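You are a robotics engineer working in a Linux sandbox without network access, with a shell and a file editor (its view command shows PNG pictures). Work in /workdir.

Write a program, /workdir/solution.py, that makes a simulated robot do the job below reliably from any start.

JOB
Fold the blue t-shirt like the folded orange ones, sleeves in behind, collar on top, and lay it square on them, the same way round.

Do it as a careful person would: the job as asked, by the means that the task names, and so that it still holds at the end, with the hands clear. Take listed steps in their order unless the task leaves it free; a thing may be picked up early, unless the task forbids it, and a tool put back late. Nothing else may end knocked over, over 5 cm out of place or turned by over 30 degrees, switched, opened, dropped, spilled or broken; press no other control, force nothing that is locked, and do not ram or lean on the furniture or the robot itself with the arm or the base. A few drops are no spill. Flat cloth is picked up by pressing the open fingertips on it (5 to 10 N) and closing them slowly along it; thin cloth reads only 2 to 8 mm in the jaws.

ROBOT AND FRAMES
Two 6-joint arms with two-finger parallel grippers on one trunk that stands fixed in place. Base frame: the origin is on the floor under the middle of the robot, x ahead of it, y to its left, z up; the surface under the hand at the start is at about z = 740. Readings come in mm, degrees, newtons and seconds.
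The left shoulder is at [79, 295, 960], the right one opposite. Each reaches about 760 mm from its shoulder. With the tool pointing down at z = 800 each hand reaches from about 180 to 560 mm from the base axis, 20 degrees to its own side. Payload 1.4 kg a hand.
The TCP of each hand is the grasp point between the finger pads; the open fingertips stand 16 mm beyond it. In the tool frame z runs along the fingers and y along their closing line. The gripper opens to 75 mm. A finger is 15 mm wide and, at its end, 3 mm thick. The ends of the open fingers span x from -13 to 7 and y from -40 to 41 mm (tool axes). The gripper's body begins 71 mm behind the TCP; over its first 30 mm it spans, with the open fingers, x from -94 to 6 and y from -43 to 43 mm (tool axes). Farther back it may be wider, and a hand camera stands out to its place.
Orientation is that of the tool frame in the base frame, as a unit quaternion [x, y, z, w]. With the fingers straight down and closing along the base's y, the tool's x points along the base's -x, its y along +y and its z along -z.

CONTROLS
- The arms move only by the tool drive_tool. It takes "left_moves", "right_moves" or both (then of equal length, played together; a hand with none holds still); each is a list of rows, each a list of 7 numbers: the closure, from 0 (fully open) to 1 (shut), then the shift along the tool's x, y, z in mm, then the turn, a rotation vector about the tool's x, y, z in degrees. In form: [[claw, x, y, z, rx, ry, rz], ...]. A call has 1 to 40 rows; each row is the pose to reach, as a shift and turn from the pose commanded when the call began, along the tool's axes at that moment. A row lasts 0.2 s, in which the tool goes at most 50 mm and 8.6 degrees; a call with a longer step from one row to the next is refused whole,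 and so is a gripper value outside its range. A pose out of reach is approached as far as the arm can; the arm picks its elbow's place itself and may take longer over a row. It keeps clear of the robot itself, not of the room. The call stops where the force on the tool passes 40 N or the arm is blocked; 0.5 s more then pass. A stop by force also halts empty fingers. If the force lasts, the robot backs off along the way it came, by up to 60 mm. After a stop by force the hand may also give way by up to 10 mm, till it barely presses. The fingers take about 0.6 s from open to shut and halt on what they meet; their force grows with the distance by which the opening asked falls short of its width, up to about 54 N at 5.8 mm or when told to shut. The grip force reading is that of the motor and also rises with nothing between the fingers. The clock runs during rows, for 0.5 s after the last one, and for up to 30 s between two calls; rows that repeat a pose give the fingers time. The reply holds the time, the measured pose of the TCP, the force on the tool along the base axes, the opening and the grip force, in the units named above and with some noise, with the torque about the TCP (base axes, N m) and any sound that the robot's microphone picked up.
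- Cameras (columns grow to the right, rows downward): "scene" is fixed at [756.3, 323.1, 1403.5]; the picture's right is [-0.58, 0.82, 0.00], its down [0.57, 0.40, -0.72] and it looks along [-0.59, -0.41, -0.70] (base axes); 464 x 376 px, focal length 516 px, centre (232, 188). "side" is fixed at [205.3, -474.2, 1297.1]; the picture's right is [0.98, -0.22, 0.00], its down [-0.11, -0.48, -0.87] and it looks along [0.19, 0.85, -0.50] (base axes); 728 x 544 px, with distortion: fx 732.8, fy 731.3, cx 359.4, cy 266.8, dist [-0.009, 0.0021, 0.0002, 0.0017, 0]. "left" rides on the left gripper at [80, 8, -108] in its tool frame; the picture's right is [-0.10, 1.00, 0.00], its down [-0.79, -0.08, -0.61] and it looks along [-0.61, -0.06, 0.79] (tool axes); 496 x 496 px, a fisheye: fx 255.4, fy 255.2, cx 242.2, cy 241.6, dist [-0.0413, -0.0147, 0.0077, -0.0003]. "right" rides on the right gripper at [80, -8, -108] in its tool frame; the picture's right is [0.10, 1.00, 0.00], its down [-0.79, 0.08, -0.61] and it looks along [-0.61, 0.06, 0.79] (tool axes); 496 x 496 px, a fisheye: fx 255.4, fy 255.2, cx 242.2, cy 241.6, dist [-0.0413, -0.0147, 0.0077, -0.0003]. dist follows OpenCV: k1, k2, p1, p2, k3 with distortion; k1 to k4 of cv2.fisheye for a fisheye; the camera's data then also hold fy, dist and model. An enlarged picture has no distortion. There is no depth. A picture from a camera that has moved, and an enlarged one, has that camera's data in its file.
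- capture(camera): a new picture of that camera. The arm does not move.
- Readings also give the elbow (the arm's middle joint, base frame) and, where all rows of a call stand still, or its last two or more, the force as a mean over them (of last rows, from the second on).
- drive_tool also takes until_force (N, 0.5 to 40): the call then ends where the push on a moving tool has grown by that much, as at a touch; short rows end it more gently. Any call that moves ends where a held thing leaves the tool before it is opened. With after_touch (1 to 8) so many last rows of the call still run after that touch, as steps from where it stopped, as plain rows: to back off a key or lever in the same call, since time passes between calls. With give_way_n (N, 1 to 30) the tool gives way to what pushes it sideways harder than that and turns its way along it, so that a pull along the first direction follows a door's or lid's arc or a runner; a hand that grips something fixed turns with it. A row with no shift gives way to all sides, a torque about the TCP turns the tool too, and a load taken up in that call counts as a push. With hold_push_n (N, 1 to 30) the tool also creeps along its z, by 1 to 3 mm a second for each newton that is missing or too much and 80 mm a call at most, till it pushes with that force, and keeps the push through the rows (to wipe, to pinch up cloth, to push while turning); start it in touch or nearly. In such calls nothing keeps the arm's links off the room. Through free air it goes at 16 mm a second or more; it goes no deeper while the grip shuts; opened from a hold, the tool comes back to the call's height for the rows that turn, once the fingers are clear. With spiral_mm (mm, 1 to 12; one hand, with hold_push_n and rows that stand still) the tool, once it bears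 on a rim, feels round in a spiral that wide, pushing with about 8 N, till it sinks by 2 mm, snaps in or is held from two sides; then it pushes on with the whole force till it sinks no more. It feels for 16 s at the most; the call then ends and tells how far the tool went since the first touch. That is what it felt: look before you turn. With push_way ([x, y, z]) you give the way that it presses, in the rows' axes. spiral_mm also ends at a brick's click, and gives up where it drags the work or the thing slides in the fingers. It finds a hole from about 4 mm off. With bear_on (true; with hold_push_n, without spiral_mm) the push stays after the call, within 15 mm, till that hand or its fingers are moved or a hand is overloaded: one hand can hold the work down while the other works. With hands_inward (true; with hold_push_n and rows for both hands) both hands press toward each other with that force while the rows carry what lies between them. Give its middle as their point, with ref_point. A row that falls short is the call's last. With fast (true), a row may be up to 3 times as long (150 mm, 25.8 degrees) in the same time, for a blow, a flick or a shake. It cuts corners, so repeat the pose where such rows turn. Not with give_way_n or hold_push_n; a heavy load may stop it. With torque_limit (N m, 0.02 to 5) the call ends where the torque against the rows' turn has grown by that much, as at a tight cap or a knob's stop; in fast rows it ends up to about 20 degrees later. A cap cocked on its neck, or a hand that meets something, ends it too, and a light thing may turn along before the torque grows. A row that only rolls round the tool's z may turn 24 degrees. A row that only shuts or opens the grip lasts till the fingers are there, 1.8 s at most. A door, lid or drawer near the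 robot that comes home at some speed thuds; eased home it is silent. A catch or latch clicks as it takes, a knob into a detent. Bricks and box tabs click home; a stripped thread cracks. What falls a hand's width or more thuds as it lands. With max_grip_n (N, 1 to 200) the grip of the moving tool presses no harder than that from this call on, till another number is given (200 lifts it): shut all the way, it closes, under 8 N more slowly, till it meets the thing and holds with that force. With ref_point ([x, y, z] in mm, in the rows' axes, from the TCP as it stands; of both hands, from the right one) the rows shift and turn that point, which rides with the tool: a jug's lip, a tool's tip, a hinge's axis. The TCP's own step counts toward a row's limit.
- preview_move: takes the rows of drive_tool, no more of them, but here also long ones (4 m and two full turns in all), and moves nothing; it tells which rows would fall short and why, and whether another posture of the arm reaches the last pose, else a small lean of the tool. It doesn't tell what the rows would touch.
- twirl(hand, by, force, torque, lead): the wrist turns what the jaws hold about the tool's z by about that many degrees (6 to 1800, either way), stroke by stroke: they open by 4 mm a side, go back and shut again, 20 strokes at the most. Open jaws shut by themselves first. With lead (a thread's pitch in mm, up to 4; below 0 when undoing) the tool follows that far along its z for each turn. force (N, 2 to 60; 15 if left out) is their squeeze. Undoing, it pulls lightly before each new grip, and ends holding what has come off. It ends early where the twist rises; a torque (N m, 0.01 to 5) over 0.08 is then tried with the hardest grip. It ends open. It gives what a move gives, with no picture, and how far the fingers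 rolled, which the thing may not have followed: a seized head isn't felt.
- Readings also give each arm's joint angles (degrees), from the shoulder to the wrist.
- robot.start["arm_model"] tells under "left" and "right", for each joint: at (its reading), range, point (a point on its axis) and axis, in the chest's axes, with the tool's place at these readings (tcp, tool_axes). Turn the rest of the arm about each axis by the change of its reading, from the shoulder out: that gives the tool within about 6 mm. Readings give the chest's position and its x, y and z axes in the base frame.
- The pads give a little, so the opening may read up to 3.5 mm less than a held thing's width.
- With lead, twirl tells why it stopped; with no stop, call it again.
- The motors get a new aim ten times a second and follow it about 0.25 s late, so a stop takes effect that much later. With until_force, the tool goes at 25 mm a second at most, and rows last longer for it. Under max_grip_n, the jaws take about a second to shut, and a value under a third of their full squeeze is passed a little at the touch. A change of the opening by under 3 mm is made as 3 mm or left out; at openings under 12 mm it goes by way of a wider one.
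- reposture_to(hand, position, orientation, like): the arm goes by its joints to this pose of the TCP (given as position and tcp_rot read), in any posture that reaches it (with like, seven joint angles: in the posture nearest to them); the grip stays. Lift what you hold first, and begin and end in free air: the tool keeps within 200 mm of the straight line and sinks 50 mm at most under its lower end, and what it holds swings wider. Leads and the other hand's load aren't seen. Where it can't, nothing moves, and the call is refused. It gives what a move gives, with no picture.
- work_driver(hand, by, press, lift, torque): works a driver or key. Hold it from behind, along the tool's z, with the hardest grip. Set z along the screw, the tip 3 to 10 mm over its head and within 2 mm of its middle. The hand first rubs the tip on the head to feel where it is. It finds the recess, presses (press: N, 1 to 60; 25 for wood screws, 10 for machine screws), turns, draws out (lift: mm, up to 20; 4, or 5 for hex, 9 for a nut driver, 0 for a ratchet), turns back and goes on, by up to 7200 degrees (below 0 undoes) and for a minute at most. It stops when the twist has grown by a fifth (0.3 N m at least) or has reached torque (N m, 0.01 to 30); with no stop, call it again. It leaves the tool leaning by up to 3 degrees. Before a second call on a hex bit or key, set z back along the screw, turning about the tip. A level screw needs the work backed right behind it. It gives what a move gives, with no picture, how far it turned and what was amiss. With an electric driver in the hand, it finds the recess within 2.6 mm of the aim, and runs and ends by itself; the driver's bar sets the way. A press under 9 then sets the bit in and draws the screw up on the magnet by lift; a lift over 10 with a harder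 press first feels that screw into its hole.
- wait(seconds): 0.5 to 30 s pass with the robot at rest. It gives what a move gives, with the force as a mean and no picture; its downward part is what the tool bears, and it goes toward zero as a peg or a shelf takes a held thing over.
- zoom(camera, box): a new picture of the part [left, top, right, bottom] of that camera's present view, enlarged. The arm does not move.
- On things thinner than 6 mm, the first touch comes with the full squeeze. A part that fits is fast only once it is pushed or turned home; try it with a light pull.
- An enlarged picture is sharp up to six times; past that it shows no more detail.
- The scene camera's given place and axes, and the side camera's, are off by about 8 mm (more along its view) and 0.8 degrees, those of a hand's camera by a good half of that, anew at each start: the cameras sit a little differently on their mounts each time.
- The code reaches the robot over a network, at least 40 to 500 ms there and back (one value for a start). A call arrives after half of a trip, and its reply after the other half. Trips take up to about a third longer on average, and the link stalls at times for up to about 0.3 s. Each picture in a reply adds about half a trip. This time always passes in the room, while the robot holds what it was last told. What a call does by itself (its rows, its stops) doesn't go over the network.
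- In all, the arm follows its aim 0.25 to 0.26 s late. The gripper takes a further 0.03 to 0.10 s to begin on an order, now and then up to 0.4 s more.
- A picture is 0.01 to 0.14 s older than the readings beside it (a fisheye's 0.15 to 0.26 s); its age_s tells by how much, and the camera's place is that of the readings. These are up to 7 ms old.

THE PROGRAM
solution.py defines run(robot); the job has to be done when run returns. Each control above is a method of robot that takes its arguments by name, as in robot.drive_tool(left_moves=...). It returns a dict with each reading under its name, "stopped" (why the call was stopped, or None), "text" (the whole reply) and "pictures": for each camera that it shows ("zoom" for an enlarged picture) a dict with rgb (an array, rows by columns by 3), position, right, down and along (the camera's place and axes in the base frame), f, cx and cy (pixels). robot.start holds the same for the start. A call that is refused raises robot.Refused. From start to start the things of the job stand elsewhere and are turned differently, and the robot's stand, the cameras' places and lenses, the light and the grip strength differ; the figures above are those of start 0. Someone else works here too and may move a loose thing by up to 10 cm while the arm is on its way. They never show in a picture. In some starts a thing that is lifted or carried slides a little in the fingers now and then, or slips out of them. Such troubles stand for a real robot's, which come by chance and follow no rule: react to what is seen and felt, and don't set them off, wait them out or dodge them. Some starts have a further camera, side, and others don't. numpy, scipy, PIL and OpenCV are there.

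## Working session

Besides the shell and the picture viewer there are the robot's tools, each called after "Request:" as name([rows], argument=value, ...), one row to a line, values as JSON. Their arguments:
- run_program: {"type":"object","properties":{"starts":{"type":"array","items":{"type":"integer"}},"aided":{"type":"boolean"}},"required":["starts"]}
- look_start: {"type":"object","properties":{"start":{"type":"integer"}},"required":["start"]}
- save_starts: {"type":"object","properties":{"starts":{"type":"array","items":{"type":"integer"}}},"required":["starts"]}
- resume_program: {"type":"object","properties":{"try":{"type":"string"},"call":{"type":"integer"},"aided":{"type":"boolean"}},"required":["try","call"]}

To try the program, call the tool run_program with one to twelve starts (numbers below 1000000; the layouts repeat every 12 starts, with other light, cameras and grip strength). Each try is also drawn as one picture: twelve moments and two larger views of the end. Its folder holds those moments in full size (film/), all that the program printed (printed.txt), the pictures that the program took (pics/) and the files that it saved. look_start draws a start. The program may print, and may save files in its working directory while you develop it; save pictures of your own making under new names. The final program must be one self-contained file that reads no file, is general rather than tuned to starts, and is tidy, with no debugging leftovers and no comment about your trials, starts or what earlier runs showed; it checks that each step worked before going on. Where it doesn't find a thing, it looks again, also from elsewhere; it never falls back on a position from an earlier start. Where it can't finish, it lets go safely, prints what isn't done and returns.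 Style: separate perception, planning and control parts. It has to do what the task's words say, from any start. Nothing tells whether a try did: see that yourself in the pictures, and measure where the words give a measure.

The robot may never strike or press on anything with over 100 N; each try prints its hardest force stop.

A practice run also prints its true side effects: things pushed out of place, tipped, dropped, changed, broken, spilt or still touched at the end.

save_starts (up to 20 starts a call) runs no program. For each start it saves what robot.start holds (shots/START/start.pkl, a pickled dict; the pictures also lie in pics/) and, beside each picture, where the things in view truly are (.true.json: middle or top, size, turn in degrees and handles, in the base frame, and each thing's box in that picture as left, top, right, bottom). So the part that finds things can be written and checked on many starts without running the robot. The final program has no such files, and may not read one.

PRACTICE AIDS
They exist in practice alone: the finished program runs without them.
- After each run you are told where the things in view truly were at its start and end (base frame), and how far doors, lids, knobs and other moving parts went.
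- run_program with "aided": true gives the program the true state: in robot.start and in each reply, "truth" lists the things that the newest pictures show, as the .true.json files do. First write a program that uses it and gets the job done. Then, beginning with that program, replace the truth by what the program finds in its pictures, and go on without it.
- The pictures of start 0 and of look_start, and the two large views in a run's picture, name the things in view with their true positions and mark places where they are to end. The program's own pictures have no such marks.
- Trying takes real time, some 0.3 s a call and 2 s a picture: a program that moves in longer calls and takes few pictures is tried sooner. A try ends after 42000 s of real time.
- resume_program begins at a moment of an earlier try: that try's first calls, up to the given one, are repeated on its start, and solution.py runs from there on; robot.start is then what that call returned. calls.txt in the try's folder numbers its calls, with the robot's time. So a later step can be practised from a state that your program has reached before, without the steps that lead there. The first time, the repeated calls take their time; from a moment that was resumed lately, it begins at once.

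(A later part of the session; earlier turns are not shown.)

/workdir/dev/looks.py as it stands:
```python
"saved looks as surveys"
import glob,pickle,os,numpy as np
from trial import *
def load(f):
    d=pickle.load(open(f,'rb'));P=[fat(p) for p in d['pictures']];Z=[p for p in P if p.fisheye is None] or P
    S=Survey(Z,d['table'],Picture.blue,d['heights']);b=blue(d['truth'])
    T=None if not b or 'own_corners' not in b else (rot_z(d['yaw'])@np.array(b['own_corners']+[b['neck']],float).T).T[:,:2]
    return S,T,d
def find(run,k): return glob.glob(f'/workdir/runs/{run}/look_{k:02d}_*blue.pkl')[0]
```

```bash
cd /workdir; cat src/h_job.py; cat dev/trial.py; cat dev/short.py; cat dev/rp.py
```

```text
# ======================================================================================
# The job. Each step looks whether the one before it worked, acts, and names the step that follows.
# ======================================================================================

MAX_STEPS = 66  # after so many the shirt is not spread again
LAST_STEPS = 14  # so many more may finish what is begun
STEPS_TO_REFOLD = 12
FLARE = 15.0  # by so much the folded shirt gets narrower as it is carried to the pile
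PILE_RIM = np.array([6.0, 8.0])  # by so much the rounded pile is longer and wider than it looks


class Job:
    def __init__(self, robot):
        self.calibration = Calibration(robot.start)
        self.arms = Arms(robot, self.calibration)
        self.space = self.arms.space
        self.planner = self.laid = self.pile_home = self.stacked = None
        self.whereabouts = np.array([450.0, 0.0])
        self.random = np.random.default_rng(0)
        self.steps, self.lays, self.tried, self.pushed = 0, 0, [], False
        self.undone = "the blue shirt is not folded"

    def do(self):
        self.get_bearings()
        self.go_on(self.spread)
        if self.pile_astray:
            self.steps = MAX_STEPS
            self.go_on(self.restore)

    def go_on(self, step):
        """Take step after step. One that fails is tried again with more care, and at last given up for an earlier one."""
        failures = 0
        while step and self.steps < MAX_STEPS + LAST_STEPS * (step not in (self.fetch, self.spread)):
            self.steps += 1
            self.space.caution = 7.0 * (failures % 3)
            try:
                step, failures = step(), 0
            except (Failure, self.arms.robot.Refused) as trouble:
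                print(f"{step.__name__}: {trouble}")
                self.set_down()
                failures += 1
                if failures % 3 == 0 and step != self.restore:
                    step = self.fetch if step == self.spread else self.spread

    @property
    def tolerance(self):
        """How large a flaw is let pass on the way: more as the chances to do better run out."""
        return np.interp(self.steps, [MAX_STEPS / 3, MAX_STEPS], [1.0, 1.3])

    def varied(self, hold):
        """The hold at a cost that keeps the job from going round in circles."""
        if hold.kind == "outline":
            return replace(hold, cost=hold.cost + np.clip(0.1 * (len(self.tried) - 5), 0, 0.5) * self.random.uniform(-1, 1))
        return replace(hold, cost=hold.cost + 0.6 * max(self.tried[-5:].count(hold.kind) - 1, 0))

    # ---- Looking ----

    def take_pictures(self, poses):
        with self.arms.route() as route:
            route.move({hand: poses.get(hand, survey_pose(hand, self.whereabouts)) for hand in HANDS}, QUICK)
            route.pause(2)
        return [self.arms.picture(hand) for hand in poses]

    def sweep(self):
        return [picture for joints in SWEEP
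                for picture in self.take_pictures({hand: pose_at(hand, np.array(joints, float)) for hand in HANDS})]

    def search(self, colour, heights, pictures=None):
        """Roughly where the garment of this colour is, from the picture of a sweep that shows the most of it."""
        surveys = [Survey([picture], self.calibration.table, colour, heights) for picture in pictures or self.sweep()]
        found = [survey for survey in surveys if survey.found]
        if not found:
            raise Failure(f"nothing {colour.__name__} is on the table")
        return np.median([survey.centre for survey in found], axis=0)

    def get_bearings(self):
        pictures = self.sweep()
        if self.calibration.fit(pictures) < 0.6 and self.calibration.fit(self.sweep()) < 0.4:
            raise Failure("the table's edges are not clear")
        self.arms.take_bearings()
        pictures = [self.calibration.locate(picture) for picture in pictures]
        self.whereabouts = self.search(Picture.blue, FLAT, pictures)
        self.look_at_pile(self.search(Picture.orange, PILED, pictures))

    def survey(self, poses, colour, heights):
        pictures = self.take_pictures(poses)
        survey = Survey(pictures, self.calibration.table, colour, heights)
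        if survey.found:
            outline = at_height(survey.outline, heights[-1])
            pictures = [self.arms.picture(picture.hand, picture.box_around(outline)) for picture in pictures]
            survey = Survey(pictures, self.calibration.table, colour, heights)
        return survey

    def overlook(self, place):
        near = min(HANDS, key=lambda hand: norm(place - shoulder(hand)[:2]))
        return {near: overlook_pose(self.space, near, place)}

    def look_at_pile(self, place):
        for _ in range(3):
            survey = self.survey(self.overlook(place), Picture.orange, PILED)
            if survey.found and survey.face_up and (not survey.cut_off or norm(survey.centre - place) < 25):
                seen = Rectangle.around(survey.outline).facing(survey.centre - survey.print_centre)
                self.space.pile = Rectangle(seen.centre, seen.angle, *PILE_RIM + [seen.length, seen.width])
                if not self.pushed:
                    self.pile_home = self.space.pile
                self.planner = Planner(self.space, self.pile_home)
                return
            place = survey.centre if survey.found else self.search(Picture.orange, PILED)
        raise Failure("the pile of orange shirts was not found")

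    def look_at_shirt(self, heights=FLAT):
        for attempt in range(3):
            poses = {} if heights == STACKED else {hand: survey_pose(hand, self.whereabouts) for hand in HANDS}
            if attempt == 1 or not poses:
                poses.update(self.overlook(self.whereabouts))
            survey = self.survey(poses, Picture.blue, heights)
            self.whereabouts = survey.centre if survey.found else self.search(Picture.blue, FLAT)
            if survey.found and (attempt == 2 or not survey.cut_off):
                return survey
        raise Failure("the blue shirt was not found")

    # ---- Handling ----

    def pinch(self, poses, width, slide=(0.0, 0.0)):
        with self.arms.route() as route:
            add_pinch(route, poses, width, slide)
        if not all(self.arms.holds_cloth(hand) for hand in poses):
            raise Failure("a pinch came up empty")

    def pull_taut(self, span, height):
        """Spread the hands till they lag behind their aim; returns the length of the cloth between them."""
        gap = span.gap
        while span.gap - gap < 24 and span.gap < 600:
            span = span.moved(wider=55)
            try:
                with self.arms.route() as route:
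                    route.move(span.poses(self.space, height), BRISK)
                    route.pause(1)
            except Unreachable:
                break
            gap = norm(self.arms.pose("left")[:3] - self.arms.pose("right")[:3])
        return gap - 8

    def tow(self, tow):
        self.pinch({tow.hand: tow.pose}, NARROW, -(GRIP - 3) * heading(tow.stops[0][2]))
        with self.arms.route() as route:
            add_tow(route, tow.hand, tow.stops)
        self.whereabouts = tow.stops[-1][0] - 100 * heading(tow.stops[-1][2])

    def shove(self, shove):
        """Drag the pile by its top; or feel for the table beside it, and push along the table."""
        hand, add_legs, rise = shove.pusher.hand, add_drag, 0.0
        if isinstance(shove.pusher, Pusher):
            with self.arms.route() as route:
                add_probe(route, hand, backed(shove.poses[0]), shove.pusher.width)
            add_legs, rise = add_shove, np.clip(self.arms.pose(hand)[2] - TABLE_Z, -14, 3) - 1
        self.space.pile, self.pushed = None, True
        try:
            with self.arms.route(rise) as route:
                add_legs(route, hand, shove.poses)
        finally:
            self.space.pile = shove.end

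    def set_down(self):
        """After a mishap: lay on the table whatever still hangs from the hands, open the jaws and lift them."""
        for attempt in range(4):
            self.arms.take_bearings()
            holding = [hand for hand in HANDS if self.arms.holds_cloth(hand) and self.arms.pose(hand)[2] > TABLE_Z + 100]
            try:
                with self.arms.route() as route:
                    route.jaws([hand for hand in HANDS if hand not in holding], OPENING)
                    route.pause(2)
                    if len(holding) == 2 and attempt == 0:
                        add_plain_lay(route, self.planner.home)
                    elif holding:
                        add_lowering(route, holding[-1], self.planner.home.span)
                    route.move({hand: lifted(route.end(hand), max(TABLE_Z + 130 - route.end(hand)[2], 0)) for hand in HANDS}, BRISK)
                if holding:
                    self.whereabouts = self.planner.home.span.moved(150).middle
                return
            except Failure as trouble:
                print(f"letting go: {trouble}")
        self.arms.open_jaws()

    @property
    def pile_astray(self):
        return self.pushed and misplacement(self.space.pile, self.pile_home) > 1.5

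    # ---- Steps ----

    def fetch(self, survey=None):
        """One hand takes the shirt by a corner and lays it where both hands reach it."""
        hand, pose = self.planner.fetching(survey or self.look_at_shirt(STACKED if self.stacked else FLAT))
        self.laid = self.stacked = None
        self.undone, self.whereabouts = "the blue shirt is not folded", self.planner.home.span.moved(70).middle
        with self.arms.route() as route:
            route.move({OTHER[hand]: parked(OTHER[hand])}, QUICK)
        self.pinch({hand: pose}, WIDE)
        with self.arms.route() as route:
            route.shift([hand], [0, 0, 60], BRISK)
            add_lowering(route, hand, self.planner.home.span)
        return self.spread

    def spread(self, survey=None):
        """Hang the shirt from both hands, shake it and lay it out; from a fold line, this makes the first long fold."""
        survey = survey or self.look_at_shirt()
        if self.space.pile.outside(survey.outline).min() < -25:
            return self.fetch(survey)
        shoves = self.planner.clearing(Rectangle.around(survey.outline))
        if shoves:
            self.shove(shoves[0])
            self.look_at_pile(self.space.pile.centre)
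            return self.spread
        lie = Lie(survey, self.laid)
        plan = self.planner.spreading(lie, [self.varied(hold) for hold in possible_holds(lie, self.laid)], self.arms.row)
        if not plan:
            return self.fetch(survey)
        hold, poses, lay = plan
        self.tried.append(hold.kind)
        self.pinch(poses, hold.width)
        self.laid, thicknesses, height = None, [self.arms.opening(hand) for hand in HANDS], hold.hang + 70
        with self.arms.route() as route:
            hanging = add_hanging(route, lay, height)
        if hold.slack:
            hanging = replace(hanging, gap=self.pull_taut(hanging, height) - 10)
            lay = self.planner.widened(lay, hold, hanging.gap + 10, self.arms.row)
        with contextlib.suppress(Unreachable), self.arms.route() as route:
            route.move(hanging.poses(self.space, height), BRISK)
            add_shakes(route, hanging, height)
        with self.arms.route() as route:
            add_lay(route, lay.span, lay.travel, hold.hang, 8 if hold.lengthwise else 13)
        self.laid = Laid(hold.kind, [lay.span.place(hand) for hand in HANDS], thicknesses, np.sign(lay.travel) * heading(lay.span.angle))
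        self.whereabouts = lay.span.moved(0.45 * lay.travel).middle
        return self.tuck if hold.collar else self.spread

    def tuck(self):
        """Fold the second side in behind, which leaves a strip."""
        survey = self.look_at_shirt()
        fold = second_fold(Lie(survey, self.laid), self.tolerance)
        if fold is None:
            return self.spread(survey)
        poses, way = self.planner.tucking(*fold)
        self.pinch(poses, NARROW, GRIP * fold[1])
        self.laid = None
        with self.arms.route() as route:
            add_tuck(route, Span.held_by(poses), way)
        self.tried = []
        return self.halve

    def halve(self):
        """Lift the strip by its middle and lay it with the lower half underneath."""
        survey = self.look_at_shirt(FOLDED)
        strip = survey.face_up and survey.frame(survey.print_centre - survey.centre)
        if not strip or strip_flaw(survey, strip) > self.tolerance:
            return self.spread(survey)
        waist = cross_section(survey, strip, strip.length / 2 - FOLDED_LENGTH * min(strip.length / 462, 1))
        plan = self.planner.halving(waist.moved(wider=-2 * SIDE_INSET), strip.width + 15, self.arms.row)
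        if not plan:
            self.tow(self.planner.haul(strip, (0, 180), lambda moved: self.planner.halving_cost(moved.centre, moved.angle)))
            return self.halve
        poses, lay = plan
        self.pinch(poses, WIDE)
        with self.arms.route() as route:
            add_halving(route, lay)
        self.whereabouts, self.lays = lay.span.moved(HALF_HANG / 2).middle, 0
        return self.stack

    def stack(self):
        """Push the pile to where both hands reach over it, and lay the folded shirt on it."""
        survey = self.look_at_shirt(FOLDED)
        packet = survey.face_up and survey.frame(survey.centre - survey.print_centre)
        flared = replace(self.space.pile, width=self.space.pile.width + FLARE)
        if not packet or packet_flaw(survey, packet, flared) > 1.3 * self.tolerance:
            return self.spread(survey)
        self.undone = "the folded blue shirt is not on the pile"
        self.look_at_pile(self.space.pile.centre)
        shoves = self.planner.berthing(packet)
        if shoves:
            self.shove(shoves[0])
            return self.stack
        return self.lay_on_pile(survey, packet)

    def lay_on_pile(self, survey, packet):
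        fold, chest = (cross_section(survey, packet, along - packet.length / 2) for along in (GRIP + 8, 175))
        poses = self.planner.stacking(fold.moved(wider=-2 * SIDE_INSET))
        self.pinch(poses, NARROW, (GRIP - 3) * packet.along)
        held = Span.held_by({hand: self.arms.pose(hand) for hand in HANDS})
        held = replace(held, floor=self.space.ground(packet.centre), toes=stacking_toes(held, chest.gap - fold.gap))
        self.stacked = None
        with self.arms.route() as route:
            add_stacking(route, held, *self.planner.pile_lay(packet, held))
        self.lays += 1
        return self.inspect

    def look_at_stack(self):
        """See the shirt on the pile; the pile under it has moved as the shirt has."""
        self.whereabouts = self.space.pile.centre
        survey = self.look_at_shirt(STACKED)
        packet = survey.frame(self.space.pile.along)
        self.stacked = self.stacked or (self.space.pile, packet)
        self.space.pile = self.stacked[0].carried(self.stacked[1], packet)
        return survey, packet

    def inspect(self):
        """See whether the shirt is neat and lies square on the pile; if it is only askew, lay it again."""
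        survey, packet = self.look_at_stack()
        if not survey.face_up or packet_flaw(survey, packet, self.space.pile) > 1:
            self.undone = "the blue shirt is not neatly folded"
        elif stack_flaw(survey, self.space.pile) > 1:
            self.undone = "the blue shirt does not lie square on the pile"
            if self.lays < 3:
                return self.lay_on_pile(survey, packet)
        else:
            self.undone = None
        return self.restore

    def restore(self):
        """Push the pile back to where it stood. If the shirt on it will not do, begin again."""
        if self.stacked:
            garment = None
            self.look_at_stack()
        else:
            garment = Rectangle.around(self.look_at_shirt().outline)
            self.look_at_pile(self.space.pile.centre)
        shoves = self.pushed and self.planner.homing(garment)
        if shoves:
            self.shove(shoves[0])
            return self.restore
        return self.fetch if self.undone and self.steps < MAX_STEPS - STEPS_TO_REFOLD else None


def run(robot):
    job = Job(robot)
    try:
        job.do()
    except (Failure, robot.Refused) as trouble:
        print(f"Gave up: {trouble}")
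    job.set_down()
    print(f"Not done: {job.undone}." if job.undone else "The blue shirt lies folded on the pile.")
    if job.pile_astray:
        print("Not done: the pile is not back where it stood.")
"""dev wrapper: runs the job with logs, drawings and saved states"""
from dbg import *
import sol,glob
from sol import *
from kit import mine
def mosaic(pictures,centre,z,half=380,cell=1.5):
    g=Grid(centre-half,centre+half,cell);best=np.full(g.shape,-1e9);im=np.zeros((*g.shape,3),np.float32)
    for p in pictures:
        px=g.pixels(p,z);ok=sample(~grow(shrink(p.robot(),2),4),px)>.9
        w=np.where(ok,-norm(g.points-p.position[:2])*(1 if p.fisheye is not None else .3),-1e8);u=w>best;im[u]=sample(p.rgb,px)[u];best[u]=w[u]
    im=np.clip(im*1.25,0,255).astype(np.uint8)[...,::-1].transpose(1,0,2)[::-1,::-1].copy()
    return im,lambda P:np.round(g.shape[0]-1-g.to_cells(np.asarray(P)[...,:2])[...,::-1]).astype(np.int32)
def slim(p): return dict(hand=p.hand,joints=p.joints,rgb=cv2.imencode(".jpg",np.clip(p.rgb,0,255).astype(np.uint8),[cv2.IMWRITE_JPEG_QUALITY,96,cv2.IMWRITE_JPEG_SAMPLING_FACTOR,cv2.IMWRITE_JPEG_SAMPLING_FACTOR_444])[1],cx=p.centre[0],cy=p.centre[1],f=p.focal[0],fy=p.focal[1],dist=p.fisheye,model='fisheye' if p.fisheye is not None else '',position=p.position,axes=p.axes)
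def fat(d):
    if d['rgb'].ndim<3: d={**d,'rgb':cv2.imdecode(d['rgb'],1)}
    p=Picture(d['hand'],d,d['joints']);p.position,p.axes=d['position'],d['axes'];return p
def f0(x): return np.round(x).astype(int).tolist()
def rect(r): return f'c{f0(r.centre)} a{r.angle:.1f} L{r.length:.0f} W{r.width:.0f}'
class View:
    "the newest top view, drawn on as plans are made"
    im=None
    @classmethod
    def save(c):
        if c.im is not None: cv2.imwrite(c.name,c.im)
    @classmethod
    def poly(c,P,col=(0,0,255),closed=True):
        if c.im is not None: cv2.polylines(c.im,[c.T(P)],closed,col,1);c.save()
    @classmethod
    def mark(c,p,t='',col=(0,255,0)):
        if c.im is not None: q=tuple(c.T(p).tolist());cv2.circle(c.im,q,3,col,-1);cv2.putText(c.im,t,(q[0]+5,q[1]-3),0,.45,col,1);c.save()
    @classmethod
    def text(c,t):
        if c.im is not None: c.line+=16;cv2.putText(c.im,t,(4,c.line),0,.5,(0,0,0),3);cv2.putText(c.im,t,(4,c.line),0,.5,(255,255,255),1);c.save()
_Survey=sol.Survey
class Survey(_Survey):
    def __init__(s,pictures,*a): super().__init__(pictures,*a);s.pictures=pictures
sol.Survey=Survey
def wrapfn(owner,name,after):
    old=getattr(owner,name)
    def new(*a,**k): t=time.time();r=old(*a,**k);after(r,*a,**k);return r
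    setattr(owner,name,new)
def said(*a): log('>>',*a)
def _lie(r,s,survey,laid):
    said('lie score',round(s.spread.score),'origin',f0(s.spread.origin),'angle',round(s.spread.angle),'wings',round(s.wing(1),2),round(s.wing(-1),2),'face',survey.face_up);View.poly(s.spread.on_table(SHIRT));View.text(f'fit {s.spread.score:.0f}')
wrapfn(sol.Lie,'__init__',_lie)
def _spreading(r,s,lie,holds,start):
    if not r: return said('NO HOLD')
    holds=sorted(holds,key=lambda h:h.cost);h,poses,lay=r;col=h.collar;said('HOLD',h.kind,round(h.cost,1),'rank',[x.cost for x in holds].index(h.cost),'up',round(float(h.upright),1),np.round(list(s.handicaps.values()),1),'gap',round(norm(h.spots[0]-h.spots[1])),'slack',h.slack,'lay',f0(lay.span.middle),lay.span.angle,round(lay.travel),round(lay.cost,1),col,'| first',[(x.kind,round(float(x.cost),1)) for x in holds[:5]]);View.text(f'{h.kind} {h.cost:.1f} {col or ""} {lay.travel:.0f}')
wrapfn(sol.Planner,'spreading',_spreading)
wrapfn(sol.Planner,'packet_lay',lambda r,*a:said('packet lay',f0(r.span.middle),r.span.angle,round(r.travel),round(r.cost,1),f0(r.span.yaws)))

wrapfn(_Survey,'box',lambda r,s,up:(said('box',rect(r),'ragged',round(r.outside(s.outline).max()),round(r.outside(s.outline).min())),View.poly(r.corners(),(0,255,255)),View.text(rect(r))))
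wrapfn(_Survey,'frame',lambda r,s,up:said('frame',rect(r)))
wrapfn(sol.Planner,'pile_lay',lambda r,*a:said('pile lay',f0(r[0].span.middle),round(float(r[0].span.angle)),round(r[0].span.gap),round(r[1])))
def prof(S,B): return [round(np.ptp(S.shape.stretch(B.point(a*B.length,0),left_of(B.along)))) for a in(-.42,-.2,0,.2,.38)]
def _flaw(name):
    def f(r,S,B,*a): said(name,round(float(r),2),'w',prof(S,B),'bounds',f0(S.bounds(B)),'out',round(B.outside(S.outline).max()),'fill',round(S.area/np.ptp(S.bounds(B),axis=0).prod(),2),'print',f0(B.local(S.print_centre)),'crease',round(S.crease_area(B.point(B.length/2,0))));View.text(f'{name} {r:.2f}')
    wrapfn(sol,name,f)
for n in('strip_flaw','packet_flaw','stack_flaw'): _flaw(n)
class Trial(Job):
    def __init__(s,robot):
        super().__init__(robot);s.robot=robot;s.k=0;s.step='start'
    def survey(s,poses,colour,heights):
        S=super().survey(poses,colour,heights);s.k+=1;b=blue(s.robot.truth);tag=f'{s.k:02d}_{s.step}_{colour.__name__}'
        pickle.dump(dict(pictures=[slim(p) for p in S.pictures],table=s.calibration.table,heights=heights,truth=s.robot.truth,pile=s.space.pile,laid=s.laid,yaw=bearing(mine(s.calibration,[1,0,0])),call=s.robot.n),open(f'look_{tag}.pkl','wb'))
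        small=heights!=FLAT and s.step!='halve'
        View.im,View.T=mosaic(S.pictures,S.centre if S.found else np.array([450,0.]),TABLE_Z+heights[-1],*((200,.8) if small else (375,1.5)));View.name=f'top_{tag}.png';View.line=0;View.text(f's{start_no()} {tag}')
        if S.found: View.poly(S.outline,(255,255,255))
        if colour is Picture.blue:
            if s.space.pile: View.poly(s.space.pile.corners(),(0,128,255))
            if b and 'own_corners' in b:
                for p,n in zip(b['own_corners']+[b['neck']],['H0','H1','S0','S1','N']): View.mark(mine(s.calibration,p),n,(0,255,255))
        said('LOOK',tag,'area',int(S.area),'print',int(S.print_area),'cut',S.cut_off,'centre',f0(S.centre) if S.found else None,{k:v for k,v in (b or {}).items() if k in('lies_open','top_z')+(() if heights==FLAT else('corners',))})
        if heights not in(FLAT,FOLDED): said('truth',[(t['name'][:8],f0(mine(s.calibration,t['centre'])),t.get('yaw'),t.get('tilt')) for t in s.robot.seen if 'shirt' in t['name']])
        return S
    def pinch(s,poses,*a):
        for h,p in poses.items(): View.mark(p,h[0].upper())
        try: super().pinch(poses,*a)
        finally: said('pinch',*[(h[0],f0(p[[0,1,3,4]]),'err',f0((s.arms.pose(h)-p)[:3]),s.arms.opening(h)) for h,p in poses.items()])
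    def pull_taut(s,span,height): r=super().pull_taut(span,height);said('taut',round(span.gap),'->',round(r));return r
    def tow(s,t):
        said('tow',t.hand,[(f0(p),round(h),round(float(w))) for p,h,w in t.stops]);View.poly(np.array([p for p,_,_ in t.stops]),(0,255,0),False);super().tow(t)
    def shove(s,t):
        said('shove',t.pusher,'from',rect(s.space.pile),'to',rect(t.end),'goal',rect(t.goal),f0(t.poses[0]),f0(t.poses[-1]));View.poly(t.poses,(0,255,0),False);super().shove(t)
    def look_at_pile(s,*a): super().look_at_pile(*a);said('pile',rect(s.space.pile))
    def set_down(s): said('SET DOWN',traceback.format_exc(limit=-2));super().set_down()
    def store(s,name):
        d={k:v for k,v in s.__dict__.items() if k not in('arms','robot','planner','space','store')};d.update(aims=s.arms.aims,row=s.arms.row,pile=s.space.pile,next=name)
        pickle.dump(d,open(f'state_{s.robot.n:03d}_{name}.pkl','wb'))
def stepper(name):
    def step(s,*a):
        if not a or name=='spread': s.store(name)
        s.step=name;said('STEP',name,'call',s.robot.n,'t',s.arms.reply['time_s']);return getattr(Job,name)(s,*a)
    step.__name__=name;setattr(Trial,name,step)
for n in ('fetch','spread','tuck','halve','stack','inspect','restore'): stepper(n)
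class Timeout(BaseException): pass
def trial(robot,state=None,limit=7200,cls=None):
    robot=Spy(robot)
    if state: robot.start={**robot.start,'pictures':pickle.load(open('/workdir/shots/0/start.pkl','rb'))['pictures']}
    job=(cls or Trial)(robot);sol.print=lambda *a:said('PRINT',*a);t0=time.time();store=job.store
    def timed(name):
        store(name)
        if time.time()-t0>limit*(1 if len(glob.glob(os.getcwd().split('_start')[0]+'_start*/done.txt'))<10 else .7) and name in('spread','fetch'): raise Timeout
    job.store=timed
    try:
        if state:
            d=pickle.load(open(f'/workdir/runs/{state}.pkl','rb'));job.calibration=job.arms.calibration=job.space.calibration=d.pop('calibration')
            job.arms.aims,job.arms.row,job.space.pile,first=(d.pop(k) for k in('aims','row','pile','next'));job.__dict__.update(d);job.laid=job.laid if hasattr(job.laid,'ends') else None;job.pile_home=job.pile_home or job.space.pile;job.planner=Planner(job.space,job.pile_home);robot.n=int(state.split('state_')[1][:3])
            job.go_on(getattr(job,first))
        else: job.do()
        said('DONE',job.undone,job.pile_astray)
    except Timeout: said('TIMEOUT')
    except Exception: said('FAILED',traceback.format_exc())
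    open('done.txt','w');said('END',robot.truth);print(open('log.txt').read().count('STEP'),'steps',[l for l in open('log.txt') if l.startswith('>> ') and l[3:7] in('DONE','TIME','FAIL')])
_rows=sol.Route.rows
def rows(s):
    try: return _rows(s)
    except Unreachable:
        least,P=s._bend();m=s.space.margins(P);m[~np.array(s.slack).any((1,2))]=9;k,j=np.unravel_index(m.argmin(),m.shape)
        t=f"NO ROOM point {k}/{len(P)} {[h+n for h in 'LR' for n in ('1','2','3','4','5','6','body','below')][j] if j<16 else 'arms'} {least:.1f} {f0(P[k])} from {f0(P[0])} to {f0(P[-1])}"
        (said if 'runs' in os.getcwd() else print)(t);raise
sol.Route.rows=rows
_add_lay=sol.add_lay
def add_lay(route,span,travel,hang,rest,clearance=40.):
    if span.toes is not None: said('lay start',[f0(p) for p in span.moved(travel).poses(route.space,hang).values()],'held',f0(span.tilts),'toes',f0(span.toes),'skews',f0(span.skews),'end',[f0(p) for p in span.poses(route.space,rest).values()])
    _add_lay(route,span,travel,hang,rest,clearance)
sol.add_lay=add_lay
"one line per step: short.py run starts..."
import sys,re
for st in sys.argv[2:]:
    print('==',st);line=''
    for l in open(f'/workdir/runs/{sys.argv[1]}_start{st}/log.txt'):
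        if not l.startswith('>> '): continue
        l=l[3:].strip();w=l.split()
        if w[0]=='STEP':
            if line: print(line)
            line=f'{w[3]} {w[1]}'
        elif w[0]=='LOOK' and 'blue' in w[1]: line+=f' #{w[1][:2]}'
        elif w[0]=='lie' and ' fit' not in line: line+=f' fit{w[2]}{"U" if w[-1]=="True" else "d"}'
        elif w[0]=='HOLD': line+=f' {w[1][:4]} {w[2]} r{w[4]} g{w[6]} '+re.search(r'\] \S+ (-?\d+)',l).group(1)
        elif w[0]=='pinch': line+=' P'+'/'.join(re.findall(r'\], ([\d.]+)\)',l))
        elif w[0]=='taut': line+=f' ->{w[-1]}'
        elif w[0].endswith('_flaw'): line+=f' {w[0][:-5]} {w[1]} '+re.search(r'w (\[.*?\])',l).group(1).replace(', ',' ')+' '+l[l.index('out'):]
        elif w[0]=='PRINT': line+=' !'+' '.join(w[1:])[:70]
        elif w[0] in('tow','shove','DONE','TIMEOUT','FAILED','NO'): line+=' '+' '.join(w[:1 if w[0] in('tow','shove') else 6])
    print(line)
"replay a spreading step offline: rp.py run_dir look_no"
import sys;sys.path.insert(0,'/workdir/dev')
from fake import *
import trial,glob
from trial import *
sys.modules['trial'].said=lambda *a:print('  ',*a)
class Replay(Job):
    def __init__(s,run,look):
        f=glob.glob(f'/workdir/runs/{run}/look_{look:02d}*')[0];s.L=L=pickle.load(open(f,'rb'))
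        st=[x for x in sorted(glob.glob(f'/workdir/runs/{run}/state_*')) if int(x.split('state_')[1][:3])<L['call']][-1];d=pickle.load(open(st,'rb'))
        s.fake=F=Fake(0);F.verbose=False;F.p=dict(zip(HANDS,d['aims']));F.start.update(F.reply());super().__init__(F)
        s.calibration=s.arms.calibration=s.space.calibration=d['calibration'];s.space.pile=d['pile'];s.arms.row=d['row'];s.pile_home=d.get('pile_home') or d['pile'];s.planner=Planner(s.space,s.pile_home);s.laid=L['laid'];s.whereabouts=d['whereabouts']
        if s.laid and (not hasattr(s.laid,'kind') or os.environ.get('KIND')): s.laid.kind=os.environ.get('KIND','outline')
    def look_at_shirt(s,heights=FLAT):
        with s.arms.route() as r: r.move({h:survey_pose(h,s.whereabouts) for h in HANDS},QUICK)
        return sol.Survey([fat(p) for p in s.L['pictures']],s.L['table'],Picture.blue,heights)
    def pinch(s,poses,*a): print('   pinch',*[f0(p) for p in poses.values()]);super().pinch(poses,*a)
    def pull_taut(s,span,height): return span.gap+20
    def look_at_pile(s,p): pass
    def shove(s,t): print('   shove',t.pusher,rect(t.end));super().shove(t)
if __name__=='__main__':
    J=Replay(sys.argv[1],int(sys.argv[2]));t=time.time();print(getattr(J,(sys.argv[3:]or['spread'])[0])().__name__,round(time.time()-t),'s')
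```

```bash
cd /workdir; ls runs/040_start88 runs/040_start88/pics | head -60; grep '^>>' runs/040_start88/log.txt | cut -c1-400; tail -20 runs/040_start89/log.txt | cut -c1-300
```

```text
runs/040_start88:
calls.pkl
calls.txt
done.txt
film
film.png
log.txt
look_01_start_orange.pkl
look_02_start_orange.pkl
look_03_start_orange.pkl
pics
printed.txt
solution.py
top_01_start_orange.png
top_02_start_orange.png
top_03_start_orange.png

runs/040_start88/pics:
000_left.json
000_left.png
000_right.json
000_right.png
000_scene.json
000_scene.png
000_side.json
000_side.png
003_left.json
003_left.png
004_right.json
004_right.png
008_left.json
008_left.png
009_right.json
009_right.png
012_left.json
012_left.png
013_right.json
013_right.png
017_left.json
017_left.png
018_right.json
018_right.png
021_left.json
021_left.png
022_right.json
022_right.png
026_left.json
026_left.png
027_right.json
027_right.png
031_right.json
031_right.png
032_zoom.json
032_zoom.png
036_left.json
036_left.png
037_right.json
037_right.png
040_left.json
040_left.png
>> LOOK 01_start_orange area 6481 print 0 cut True centre None {'corners': [[337.0, -409.0, 770.0], [532.0, -452.0, 743.0], [595.0, -292.0, 748.0], [385.0, -251.0, 745.0]], 'top_z': 820.0, 'lies_open': 0.2}
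>> truth [('blue t-s', [455, -361, 766], None, None)]
>> LOOK 02_start_orange area 2237 print 0 cut False centre None {'corners': [[337.0, -409.0, 770.0], [532.0, -452.0, 743.0], [595.0, -292.0, 748.0], [385.0, -251.0, 745.0]], 'top_z': 820.0, 'lies_open': 0.2}
>> truth [('blue t-s', [455, -361, 766], None, None)]
>> LOOK 03_start_orange area 4325 print 0 cut False centre None {'corners': [[337.0, -409.0, 770.0], [532.0, -452.0, 743.0], [595.0, -292.0, 748.0], [385.0, -251.0, 745.0]], 'top_z': 820.0, 'lies_open': 0.2}
>> truth [('blue t-s', [455, -361, 766], None, None)]
>> FAILED Traceback (most recent call last):
>> END [{'name': 'blue t-shirt', 'centre': [459.0, -356.0, 766.0], 'corners': [[337.0, -409.0, 770.0], [532.0, -452.0, 743.0], [595.0, -292.0, 748.0], [385.0, -251.0, 745.0]], 'top_z': 820.0, 'own_corners': [[419.0, -313.0, 746.0], [472.0, -321.0, 742.0], [431.0, -377.0, 741.0], [596.0, -305.0, 747.0]], 'lies_open': 0.2, 'neck': [509.0, -381.0, 742.0]}]
  File "/workdir/dev/sol.py", line 2341, in spread
    plan = self.planner.spreading(lie, [self.varied(hold) for hold in possible_holds(lie, self.laid)], self.arms.row)
                                                                      ~~~~~~~~~~~~~~^^^^^^^^^^^^^^^^
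  File "/workdir/dev/sol.py", line 1662, in possible_holds
    holds = list(outline_holds(lie, laid))
  File "/workdir/dev/sol.py", line 1644, in outline_holds
    hems, sleeves, sides = corner_roles(lie, laid, tips)
                           ~~~~~~~~~~~~^^^^^^^^^^^^^^^^^
  File "/workdir/dev/sol.py", line 1630, in corner_roles
    if np.ptp(sides[lowest > 0]) > 270:
       ~~~~~~^^^^^^^^^^^^^^^^^^^
    return _methods._ptp(a, axis=axis, out=out, **kwargs)
           ~~~~~~~~~~~~~^^^^^^^^^^^^^^^^^^^^^^^^^^^^^^^^^
    umr_maximum(a, axis, None, out, keepdims),
    ~~~~~~~~~~~^^^^^^^^^^^^^^^^^^^^^^^^^^^^^^
ValueError: zero-size array to reduction operation maximum which has no identity

>> END [{'name': 'blue t-shirt', 'centre': [373.0, 336.0, 752.0], 'corners': [[450.0, 193.0, 742.0], [455.0, 521.0, 750.0], [286.0, 579.0, 742.0], [267.0, 71.0, 746.0]], 'top_z': 789.0, 'own_corners': [[328.0, 90.0, 748.0], [448.0, 253.0, 775.0], [309.0, 588.0, 748.0], [418.0, 213.0, 741.0]], 'lies_
```

```bash
cd /workdir; cat dev/mont.py; python3 dev/mont.py /tmp/m.png 5 330 runs/040_start88/pics/000_scene.png $(ls runs/040_start88/pics/0[0-3]*_{left,right,zoom}.png | grep -v 000_ | head -14)
```

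```text
import sys,cv2,numpy as np,pickle
# mont.py out cols size files...
out,cols,size=sys.argv[1],int(sys.argv[2]),int(sys.argv[3]);ims=[]
for f in sys.argv[4:]:
    im=pickle.load(open(f,'rb'))['pic']['rgb'][...,::-1].copy() if f.endswith('.pkl') else cv2.imread(f)
    k=size/max(im.shape[:2]);im=cv2.resize(im,None,fx=k,fy=k,interpolation=cv2.INTER_AREA if k<1 else cv2.INTER_CUBIC)
    ims.append(im)
H=max(i.shape[0] for i in ims);W=max(i.shape[1] for i in ims)
ims=[np.pad(i,((0,H-i.shape[0]),(0,W-i.shape[1]),(0,0))) for i in ims]
while len(ims)%cols: ims.append(np.zeros_like(ims[0]))
cv2.imwrite(out,np.vstack([np.hstack(ims[i:i+cols]) for i in range(0,len(ims),cols)]))
```

View /tmp/m.png

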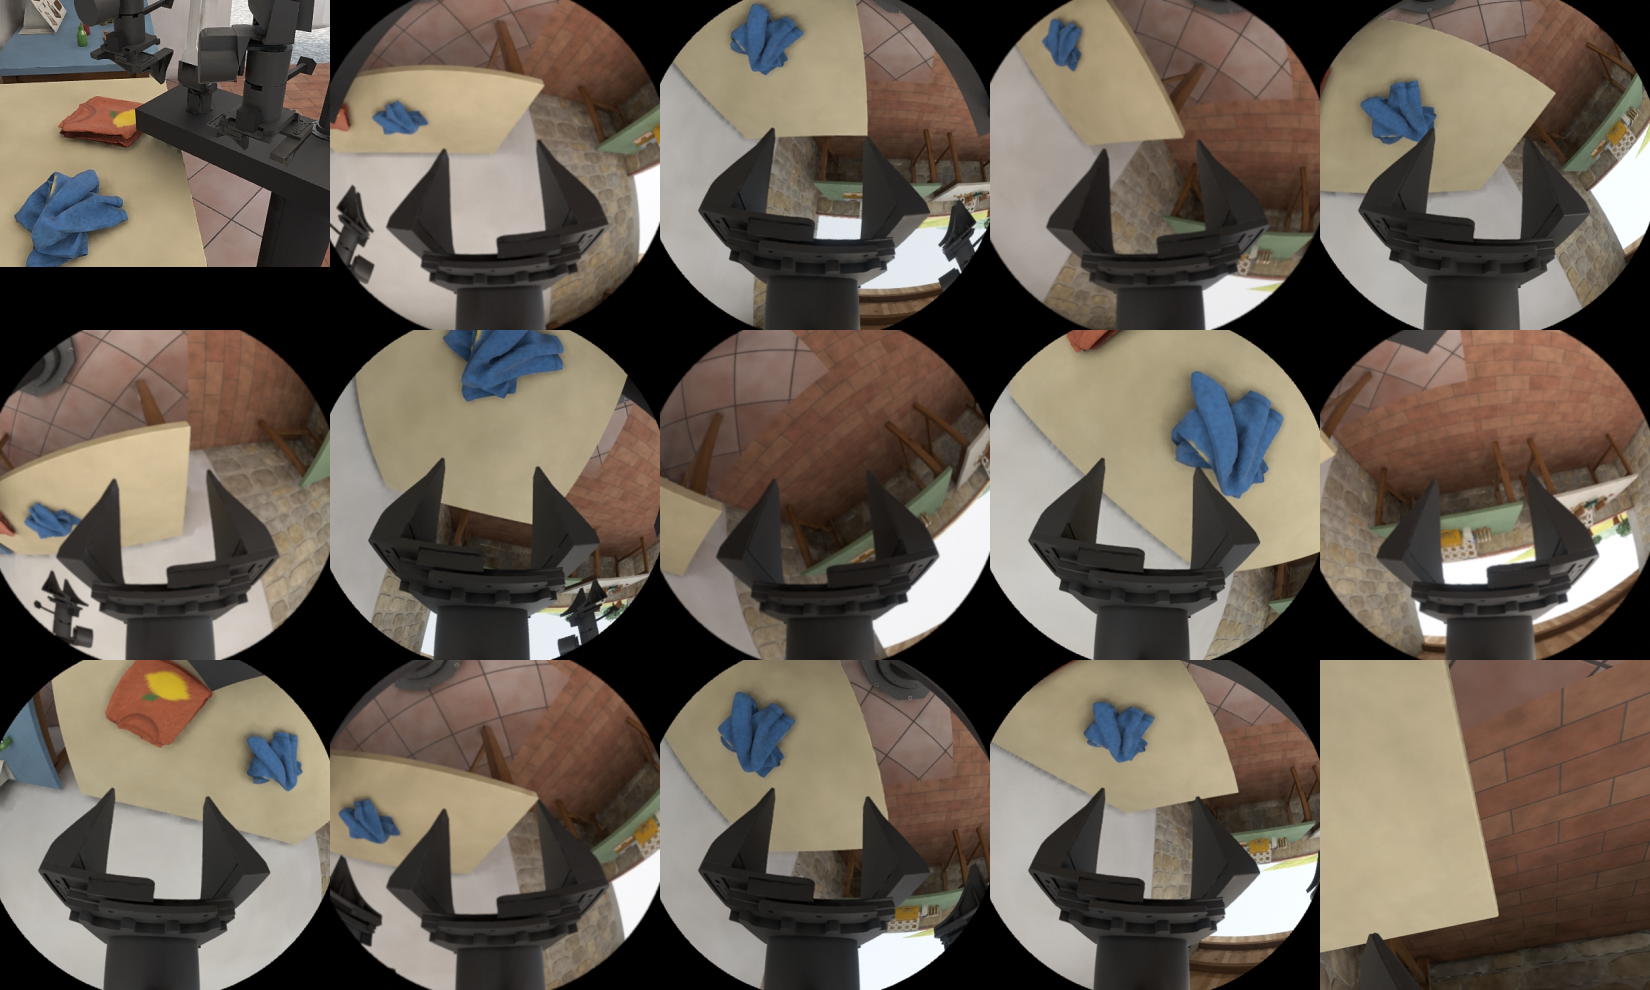

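```bash
cd /workdir; cat dev/dbg.py; cat dev/holds.py; cat dev/gal2.py; cat dev/mk32.py; ls runs/040_start84 | tr '\n' ' ' | cut -c1-1500
```

```text
"""development wrapper: logs every call and saves pictures"""
import sys,os,time,pickle,traceback
sys.path.insert(0,'/workdir/dev')
import numpy as np
np.set_printoptions(precision=1,suppress=True,linewidth=200)
LOG=None
def log(*a):
    global LOG
    if LOG is None: LOG=open('log.txt','a')
    print(*a,file=LOG,flush=True)
def start_no(): return int(os.getcwd().split('start')[-1].split('_')[0])
def blue(truth):
    for t in truth or []:
        if t['name'].startswith('blue'): return t
class Spy:
    def __init__(s,robot):
        s.r=robot;s.start=robot.start;s.Refused=robot.Refused;s.n=0;s.last=robot.start;s.truth=robot.start.get('truth');s.t0=time.time();s.tag='';s.seen=[]
    def __getattr__(s,name):
        def call(**kw):
            t=time.time();r=getattr(s.r,name)(**kw);s.n+=1
            if name=='preview_move':
                if 'every row' not in r['text']: log('PREVIEW',r['text'])
                return r
            s.seen=r.get('truth') or s.seen
            if blue(r.get('truth')): s.truth=r['truth']
            if name in('capture','zoom'):
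                log(f"#{s.n} {name} {kw['camera']} real={time.time()-t:.0f}")
            else:
                if 'time_s' in r: s.last=r
                pickle.dump((s.n,name,kw,{k:v for k,v in r.items() if k!='pictures'}),open('calls.pkl','ab'))
                n=max([len(v) for k,v in kw.items() if k.endswith('_moves')]+[0])
                log(f"#{s.n} {name} t={r.get('time_s')} real={time.time()-t:.0f}/{time.time()-s.t0:.0f} rows={n}",{k:v for k,v in kw.items() if not k.endswith('_moves')} or '',
                    *[f"{h[0].upper()} {np.round(r[h+'_position']).astype(int).tolist()} F{np.round(r[h+'_force']).astype(int).tolist()} w{r[h+'_grip_width']}" for h in('left','right') if h+'_position' in r],r.get('stopped') or '')
                extra=[l for l in r['text'].split('\n') if l and not l.startswith(('left_','right_','time_s','chest','left joints','right joints','truth'))]
                if extra: log('    TEXT',' | '.join(extra)[:400])
            return r
        return call
def draw(S,name,marks=(),polys=(),half=380):
    """top view mosaic: robot at the bottom, its left on the left"""
    import cv2,sol
    c=S.centre if S.found else np.array([450,50.]);g=sol.Grid(c-half,c+half,1.5);best=np.full(g.shape,-1e9);im=np.zeros((*g.shape,3),np.float32)
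    for p in S.pictures:
        px=g.pixels(p,sol.CLOTH_Z);ok=sol.sample(~sol.grow(sol.shrink(p.robot(),2),4),px)>.9
        w=np.where(ok,-sol.norm(g.points-p.position[:2])*(1 if p.fisheye is not None else .5),-1e8);u=w>best;im[u]=sol.sample(p.rgb,px)[u];best[u]=w[u]
    im=np.clip(im*1.25,0,255).astype(np.uint8)[...,::-1].copy()
    T=lambda P:(g.shape[0]-1-g.to_cells(P)[...,::-1]).astype(np.int32)
    im=im.transpose(1,0,2)[::-1,::-1].copy()
    if S.found: cv2.polylines(im,[T(S.outline)],True,(255,255,255),1)
    for P in polys: cv2.polylines(im,[T(np.asarray(P))],True,(0,0,255),1)
    for p,t,col in marks:
        q=tuple(map(int,T(np.asarray(p)[:2])));cv2.circle(im,q,4,col,-1);cv2.putText(im,t,(q[0]+5,q[1]-3),0,.5,col,1)
    if name: cv2.imwrite(name,im)
    return im
"classify holds by truth: holds.py run..."
import sys,re,glob,pickle,os,numpy as np
sys.path.insert(0,'/workdir/dev')
import trial
from trial import *
def rounds(d):
    C={};f=open(d+'/calls.pkl','rb')
    while True:
        try: n,name,kw,r=pickle.load(f)
        except Exception: break
        b=blue(r.get('truth'))
        if b and 'own_corners' in b: C[n]=b
    st=sorted(glob.glob(d+'/state_*'))
    if not st: return []
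    cal=pickle.load(open(st[0],'rb'))['calibration'];out=[];n=0;cur=None
    for l in open(d+'/log.txt'):
        if l[0]=='#' and 'drive' in l: n=int(l.split()[0][1:])
        if l.startswith('>> LOOK') and 'blue' in l.split()[2]: look=l.split()[2];area=int(l.split()[4]);nl=n
        if l.startswith('>> lie'): fit=int(l.split()[3])
        if l.startswith('>> HOLD'): cur=dict(d=d,look=look,area=area,fit=fit,kind=l.split()[2],taut=0);out.append(cur)
        if l.startswith('>> pinch') and cur and 'what' not in cur:
            P=np.array([eval(x)[:2] for x in re.findall(r"'[lr]', (\[.*?\])",l)]);b=C.get(nl)
            if not b: cur['what']='?';continue
            T=np.array([mine(cal,p) for p in b['own_corners']+[b['neck']]])[:,:2];D=norm(P[:,None]-T)
            cur['what']='-'.join(sorted(['H0','H1','S0','S1','N'][x.argmin()] if x.min()<55 else 'x' for x in D));cur['th']=re.findall(r'\], ([\d.]+)\)',l)
        if l.startswith('>> taut') and cur: cur['taut']=int(l.split()[-1])
    return out
if __name__=='__main__':
    for run in sys.argv[2:]:
        for d in sorted(glob.glob(f'/workdir/runs/{run}_start*')):
            R=rounds(d)
            for a,b in zip(R,R[1:]+[None]):
                if re.fullmatch(sys.argv[1],a.get('what','')): print(d[14:],a['look'][:2],a['kind'],a['what'],a['th'],a['taut'],'area',a['area']//1000,'->',b and (b['look'][:2],b['area']//1000,b['fit']))
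"gallery of cached masks (masks2.pkl) with fit and chosen holds: gal2.py size cols pattern..."
import sys,re;sys.path.insert(0,'/workdir/dev')
from mk32 import *
def draw(r):
    S=surv(r);L=Lie(S,r['laid']);k=size/760;im=np.full((size,size,3),255,np.uint8)
    Q=lambda P:np.round(size/2-k*(np.asarray(P)-S.centre)[...,::-1]).astype(np.int32)
    cv2.fillPoly(im,[Q(S.outline)],(240,200,160));cv2.polylines(im,[Q(L.spread.on_table(SHIRT))],True,(0,0,255) if L.known else (190,190,190),1)
    if S.print_centre is not None: cv2.circle(im,tuple(Q(S.print_centre).tolist()),int(k*np.sqrt(S.print_area/3.14))+1,(0,220,255),-1)
    if r['T'] is not None:
        for p,n in zip(r['T'],'HhsSN'): cv2.putText(im,n,tuple((Q(p)+[-4,4]).tolist()),0,.4,(0,0,0),1)
    H=sorted(possible_holds(L,r['laid']),key=lambda h:h.cost)
    if H: cv2.line(im,*map(tuple,Q(H[0].spots).tolist()),(0,150,0),2)
    t=re.search(r'(\d+)_start(\d+)/look_(\d+)',r['f']).groups();l=r['laid']
    cv2.putText(im,f'{t[1]}.{t[2]} {L.spread.score:.0f} '+(f'{H[0].kind[:3]} {H[0].cost:.1f}' if H else ''),(2,12),0,.42,(0,0,0),1)
    if l: cv2.putText(im,f'g{norm(l.ends[0]-l.ends[1]):.0f} {l.thicknesses[0]:.1f} {l.thicknesses[1]:.1f} a{S.area/1000:.0f}',(2,size-5),0,.4,(0,0,0),1)
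    im[-1]=0;im[:,-1]=0;return im
if __name__=='__main__':
    size,cols=map(int,sys.argv[1:3]);R=[r for r in pickle.load(open('/workdir/dev/masks2.pkl','rb')) if any(re.search(p,r['f']) for p in sys.argv[3:])]
    with Pool(2) as p: I=p.map(draw,R)
    while len(I)%cols: I.append(0*I[0])
    cv2.imwrite('/tmp/m.png',np.vstack([np.hstack(I[i:i+cols]) for i in range(0,len(I),cols)]));print(len(R))
"cache of masks for spread looks: mk32.py pattern -> masks2.pkl (appends)"
import sys,re;sys.path.insert(0,'/workdir/dev')
from looks import *
import trial;trial.said=lambda *a:0
from multiprocessing import Pool
def one(f):
    try: S,T,d=load(f)
    except Exception as e: return None
    if not S.found or d['heights']!=FLAT: return None
    del S.pictures;S.shape=None;m=S.mask;S.mask=np.packbits(m);g=S.grid;S.grid=None
    return dict(f=f,S=S.__dict__,shape=m.shape,T=T,laid=d['laid'],table=d['table'],pile=d['pile'])
def surv(r):
    S=object.__new__(trial._Survey);S.__dict__.update(r['S']);c=r['table'].corners();S.grid=Grid(np.maximum(c.min(0)-60,[-250,-1100]),np.minimum(c.max(0)+60,[1100,1100]),CELL)
    S.mask=np.unpackbits(S.mask)[:np.prod(r['shape'])].reshape(r['shape'])>0;S.shape=Shape(S.grid,S.mask);return S
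if __name__=='__main__':
    R=pickle.load(open('masks2.pkl','rb')) if os.path.exists('masks2.pkl') else [];have={r['f'] for r in R}
    with Pool(2) as p: R+=[r for r in p.map(one,[f for f in sorted(glob.glob(f'/workdir/runs/{sys.argv[1]}/look_*blue.pkl')) if f not in have]) if r]
    pickle.dump(R,open('masks2.pkl','wb'));print(len(R))
calls.pkl calls.txt done.txt film film.png log.txt look_01_start_orange.pkl look_02_spread_blue.pkl look_03_spread_blue.pkl look_04_spread_blue.pkl look_05_spread_blue.pkl look_06_spread_blue.pkl look_07_spread_blue.pkl look_08_spread_blue.pkl look_09_spread_blue.pkl look_10_spread_blue.pkl look_11_spread_blue.pkl look_12_spread_blue.pkl look_13_spread_blue.pkl look_14_spread_blue.pkl look_15_spread_blue.pkl look_16_spread_blue.pkl look_17_tuck_blue.pkl look_18_halve_blue.pkl look_19_stack_blue.pkl look_20_stack_orange.pkl look_21_stack_blue.pkl look_22_stack_orange.pkl look_23_inspect_blue.pkl look_24_restore_blue.pkl look_25_restore_blue.pkl look_26_fetch_blue.pkl look_27_spread_blue.pkl look_28_spread_blue.pkl look_29_spread_blue.pkl look_30_spread_blue.pkl look_31_spread_blue.pkl look_32_spread_blue.pkl look_33_spread_blue.pkl look_34_spread_blue.pkl look_35_spread_blue.pkl look_36_spread_blue.pkl look_37_spread_blue.pkl look_38_spread_blue.pkl look_39_spread_blue.pkl look_40_spread_blue.pkl look_41_spread_blue.pkl look_42_spread_blue.pkl look_43_spread_blue.pkl look_44_spread_blue.pkl look_45_spread_blue.pkl look_46_spread_blue.pkl look_47_spread_blue.pkl look_48_spread_blue.pkl look_49_spread_blue.pkl look_50_spread_blue.pkl look_51_spread_blue.pkl look_52_spread_blue.pkl look_53_spread_blue.pkl look_54_spread_blue.pkl look_55_spread_blue.pkl look_56_spread_blue.pkl look_57_spread_blue.pkl pics printed.txt solution.py state_028_spread.pkl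 state_052_spread.pkl state_074_
```

```bash
cd /workdir/dev; export OMP_NUM_THREADS=1; time python3 mk32.py '040_*'; cd ..; python3 dev/mont.py /tmp/m.png 6 300 runs/040_start84/top_{02,03,04,05,06,07,08,09,10,11,12,13,14,15,16,17,27,28}_*; grep '^>> LOOK' runs/040_start84/log.txt | cut -c1-90 | head -20
```

```text
561
>> LOOK 01_start_orange area 44468 print 5987 cut False centre [538, -316] {'corners': [[4
>> LOOK 02_spread_blue area 37156 print 0 cut False centre [479, 83] {'top_z': 820.0, 'lie
>> LOOK 03_spread_blue area 97931 print 4693 cut True centre [403, 94] {'top_z': 796.0, 'l
>> LOOK 04_spread_blue area 97400 print 4812 cut False centre [404, 95] {'top_z': 796.0, '
>> LOOK 05_spread_blue area 113837 print 0 cut True centre [425, 48] {'top_z': 782.0, 'lie
>> LOOK 06_spread_blue area 112662 print 0 cut False centre [424, 48] {'top_z': 782.0, 'li
>> LOOK 07_spread_blue area 98643 print 1906 cut True centre [354, 55] {'top_z': 784.0, 'l
>> LOOK 08_spread_blue area 97468 print 2175 cut False centre [354, 56] {'top_z': 784.0, '
>> LOOK 09_spread_blue area 138912 print 0 cut False centre [410, 144] {'top_z': 783.0, 'l
>> LOOK 10_spread_blue area 142137 print 5575 cut False centre [421, 111] {'top_z': 772.0,
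>> LOOK 11_spread_blue area 113493 print 0 cut True centre [439, 84] {'top_z': 782.0, 'lie
>> LOOK 12_spread_blue area 113912 print 0 cut True centre [437, 85] {'top_z': 782.0, 'lie
>> LOOK 13_spread_blue area 113993 print 0 cut True centre [437, 85] {'top_z': 782.0, 'lie
>> LOOK 14_spread_blue area 128106 print 5668 cut True centre [450, 132] {'top_z': 776.0, 
>> LOOK 15_spread_blue area 127906 print 5625 cut False centre [451, 133] {'top_z': 776.0,
>> LOOK 16_spread_blue area 124018 print 5850 cut False centre [409, 57] {'top_z': 769.0, 
>> LOOK 17_tuck_blue area 130512 print 5850 cut False centre [391, 174] {'top_z': 770.0, '
>> LOOK 18_halve_blue area 93256 print 6643 cut False centre [425, 179] {'corners': [[340.
>> LOOK 19_stack_blue area 51006 print 5493 cut False centre [380, 186] {'corners': [[286.
>> LOOK 20_stack_orange area 44400 print 5875 cut False centre [536, -315] {'corners': [[2
real	0m34.803s
user	1m1.374s
sys	0m2.986s
```

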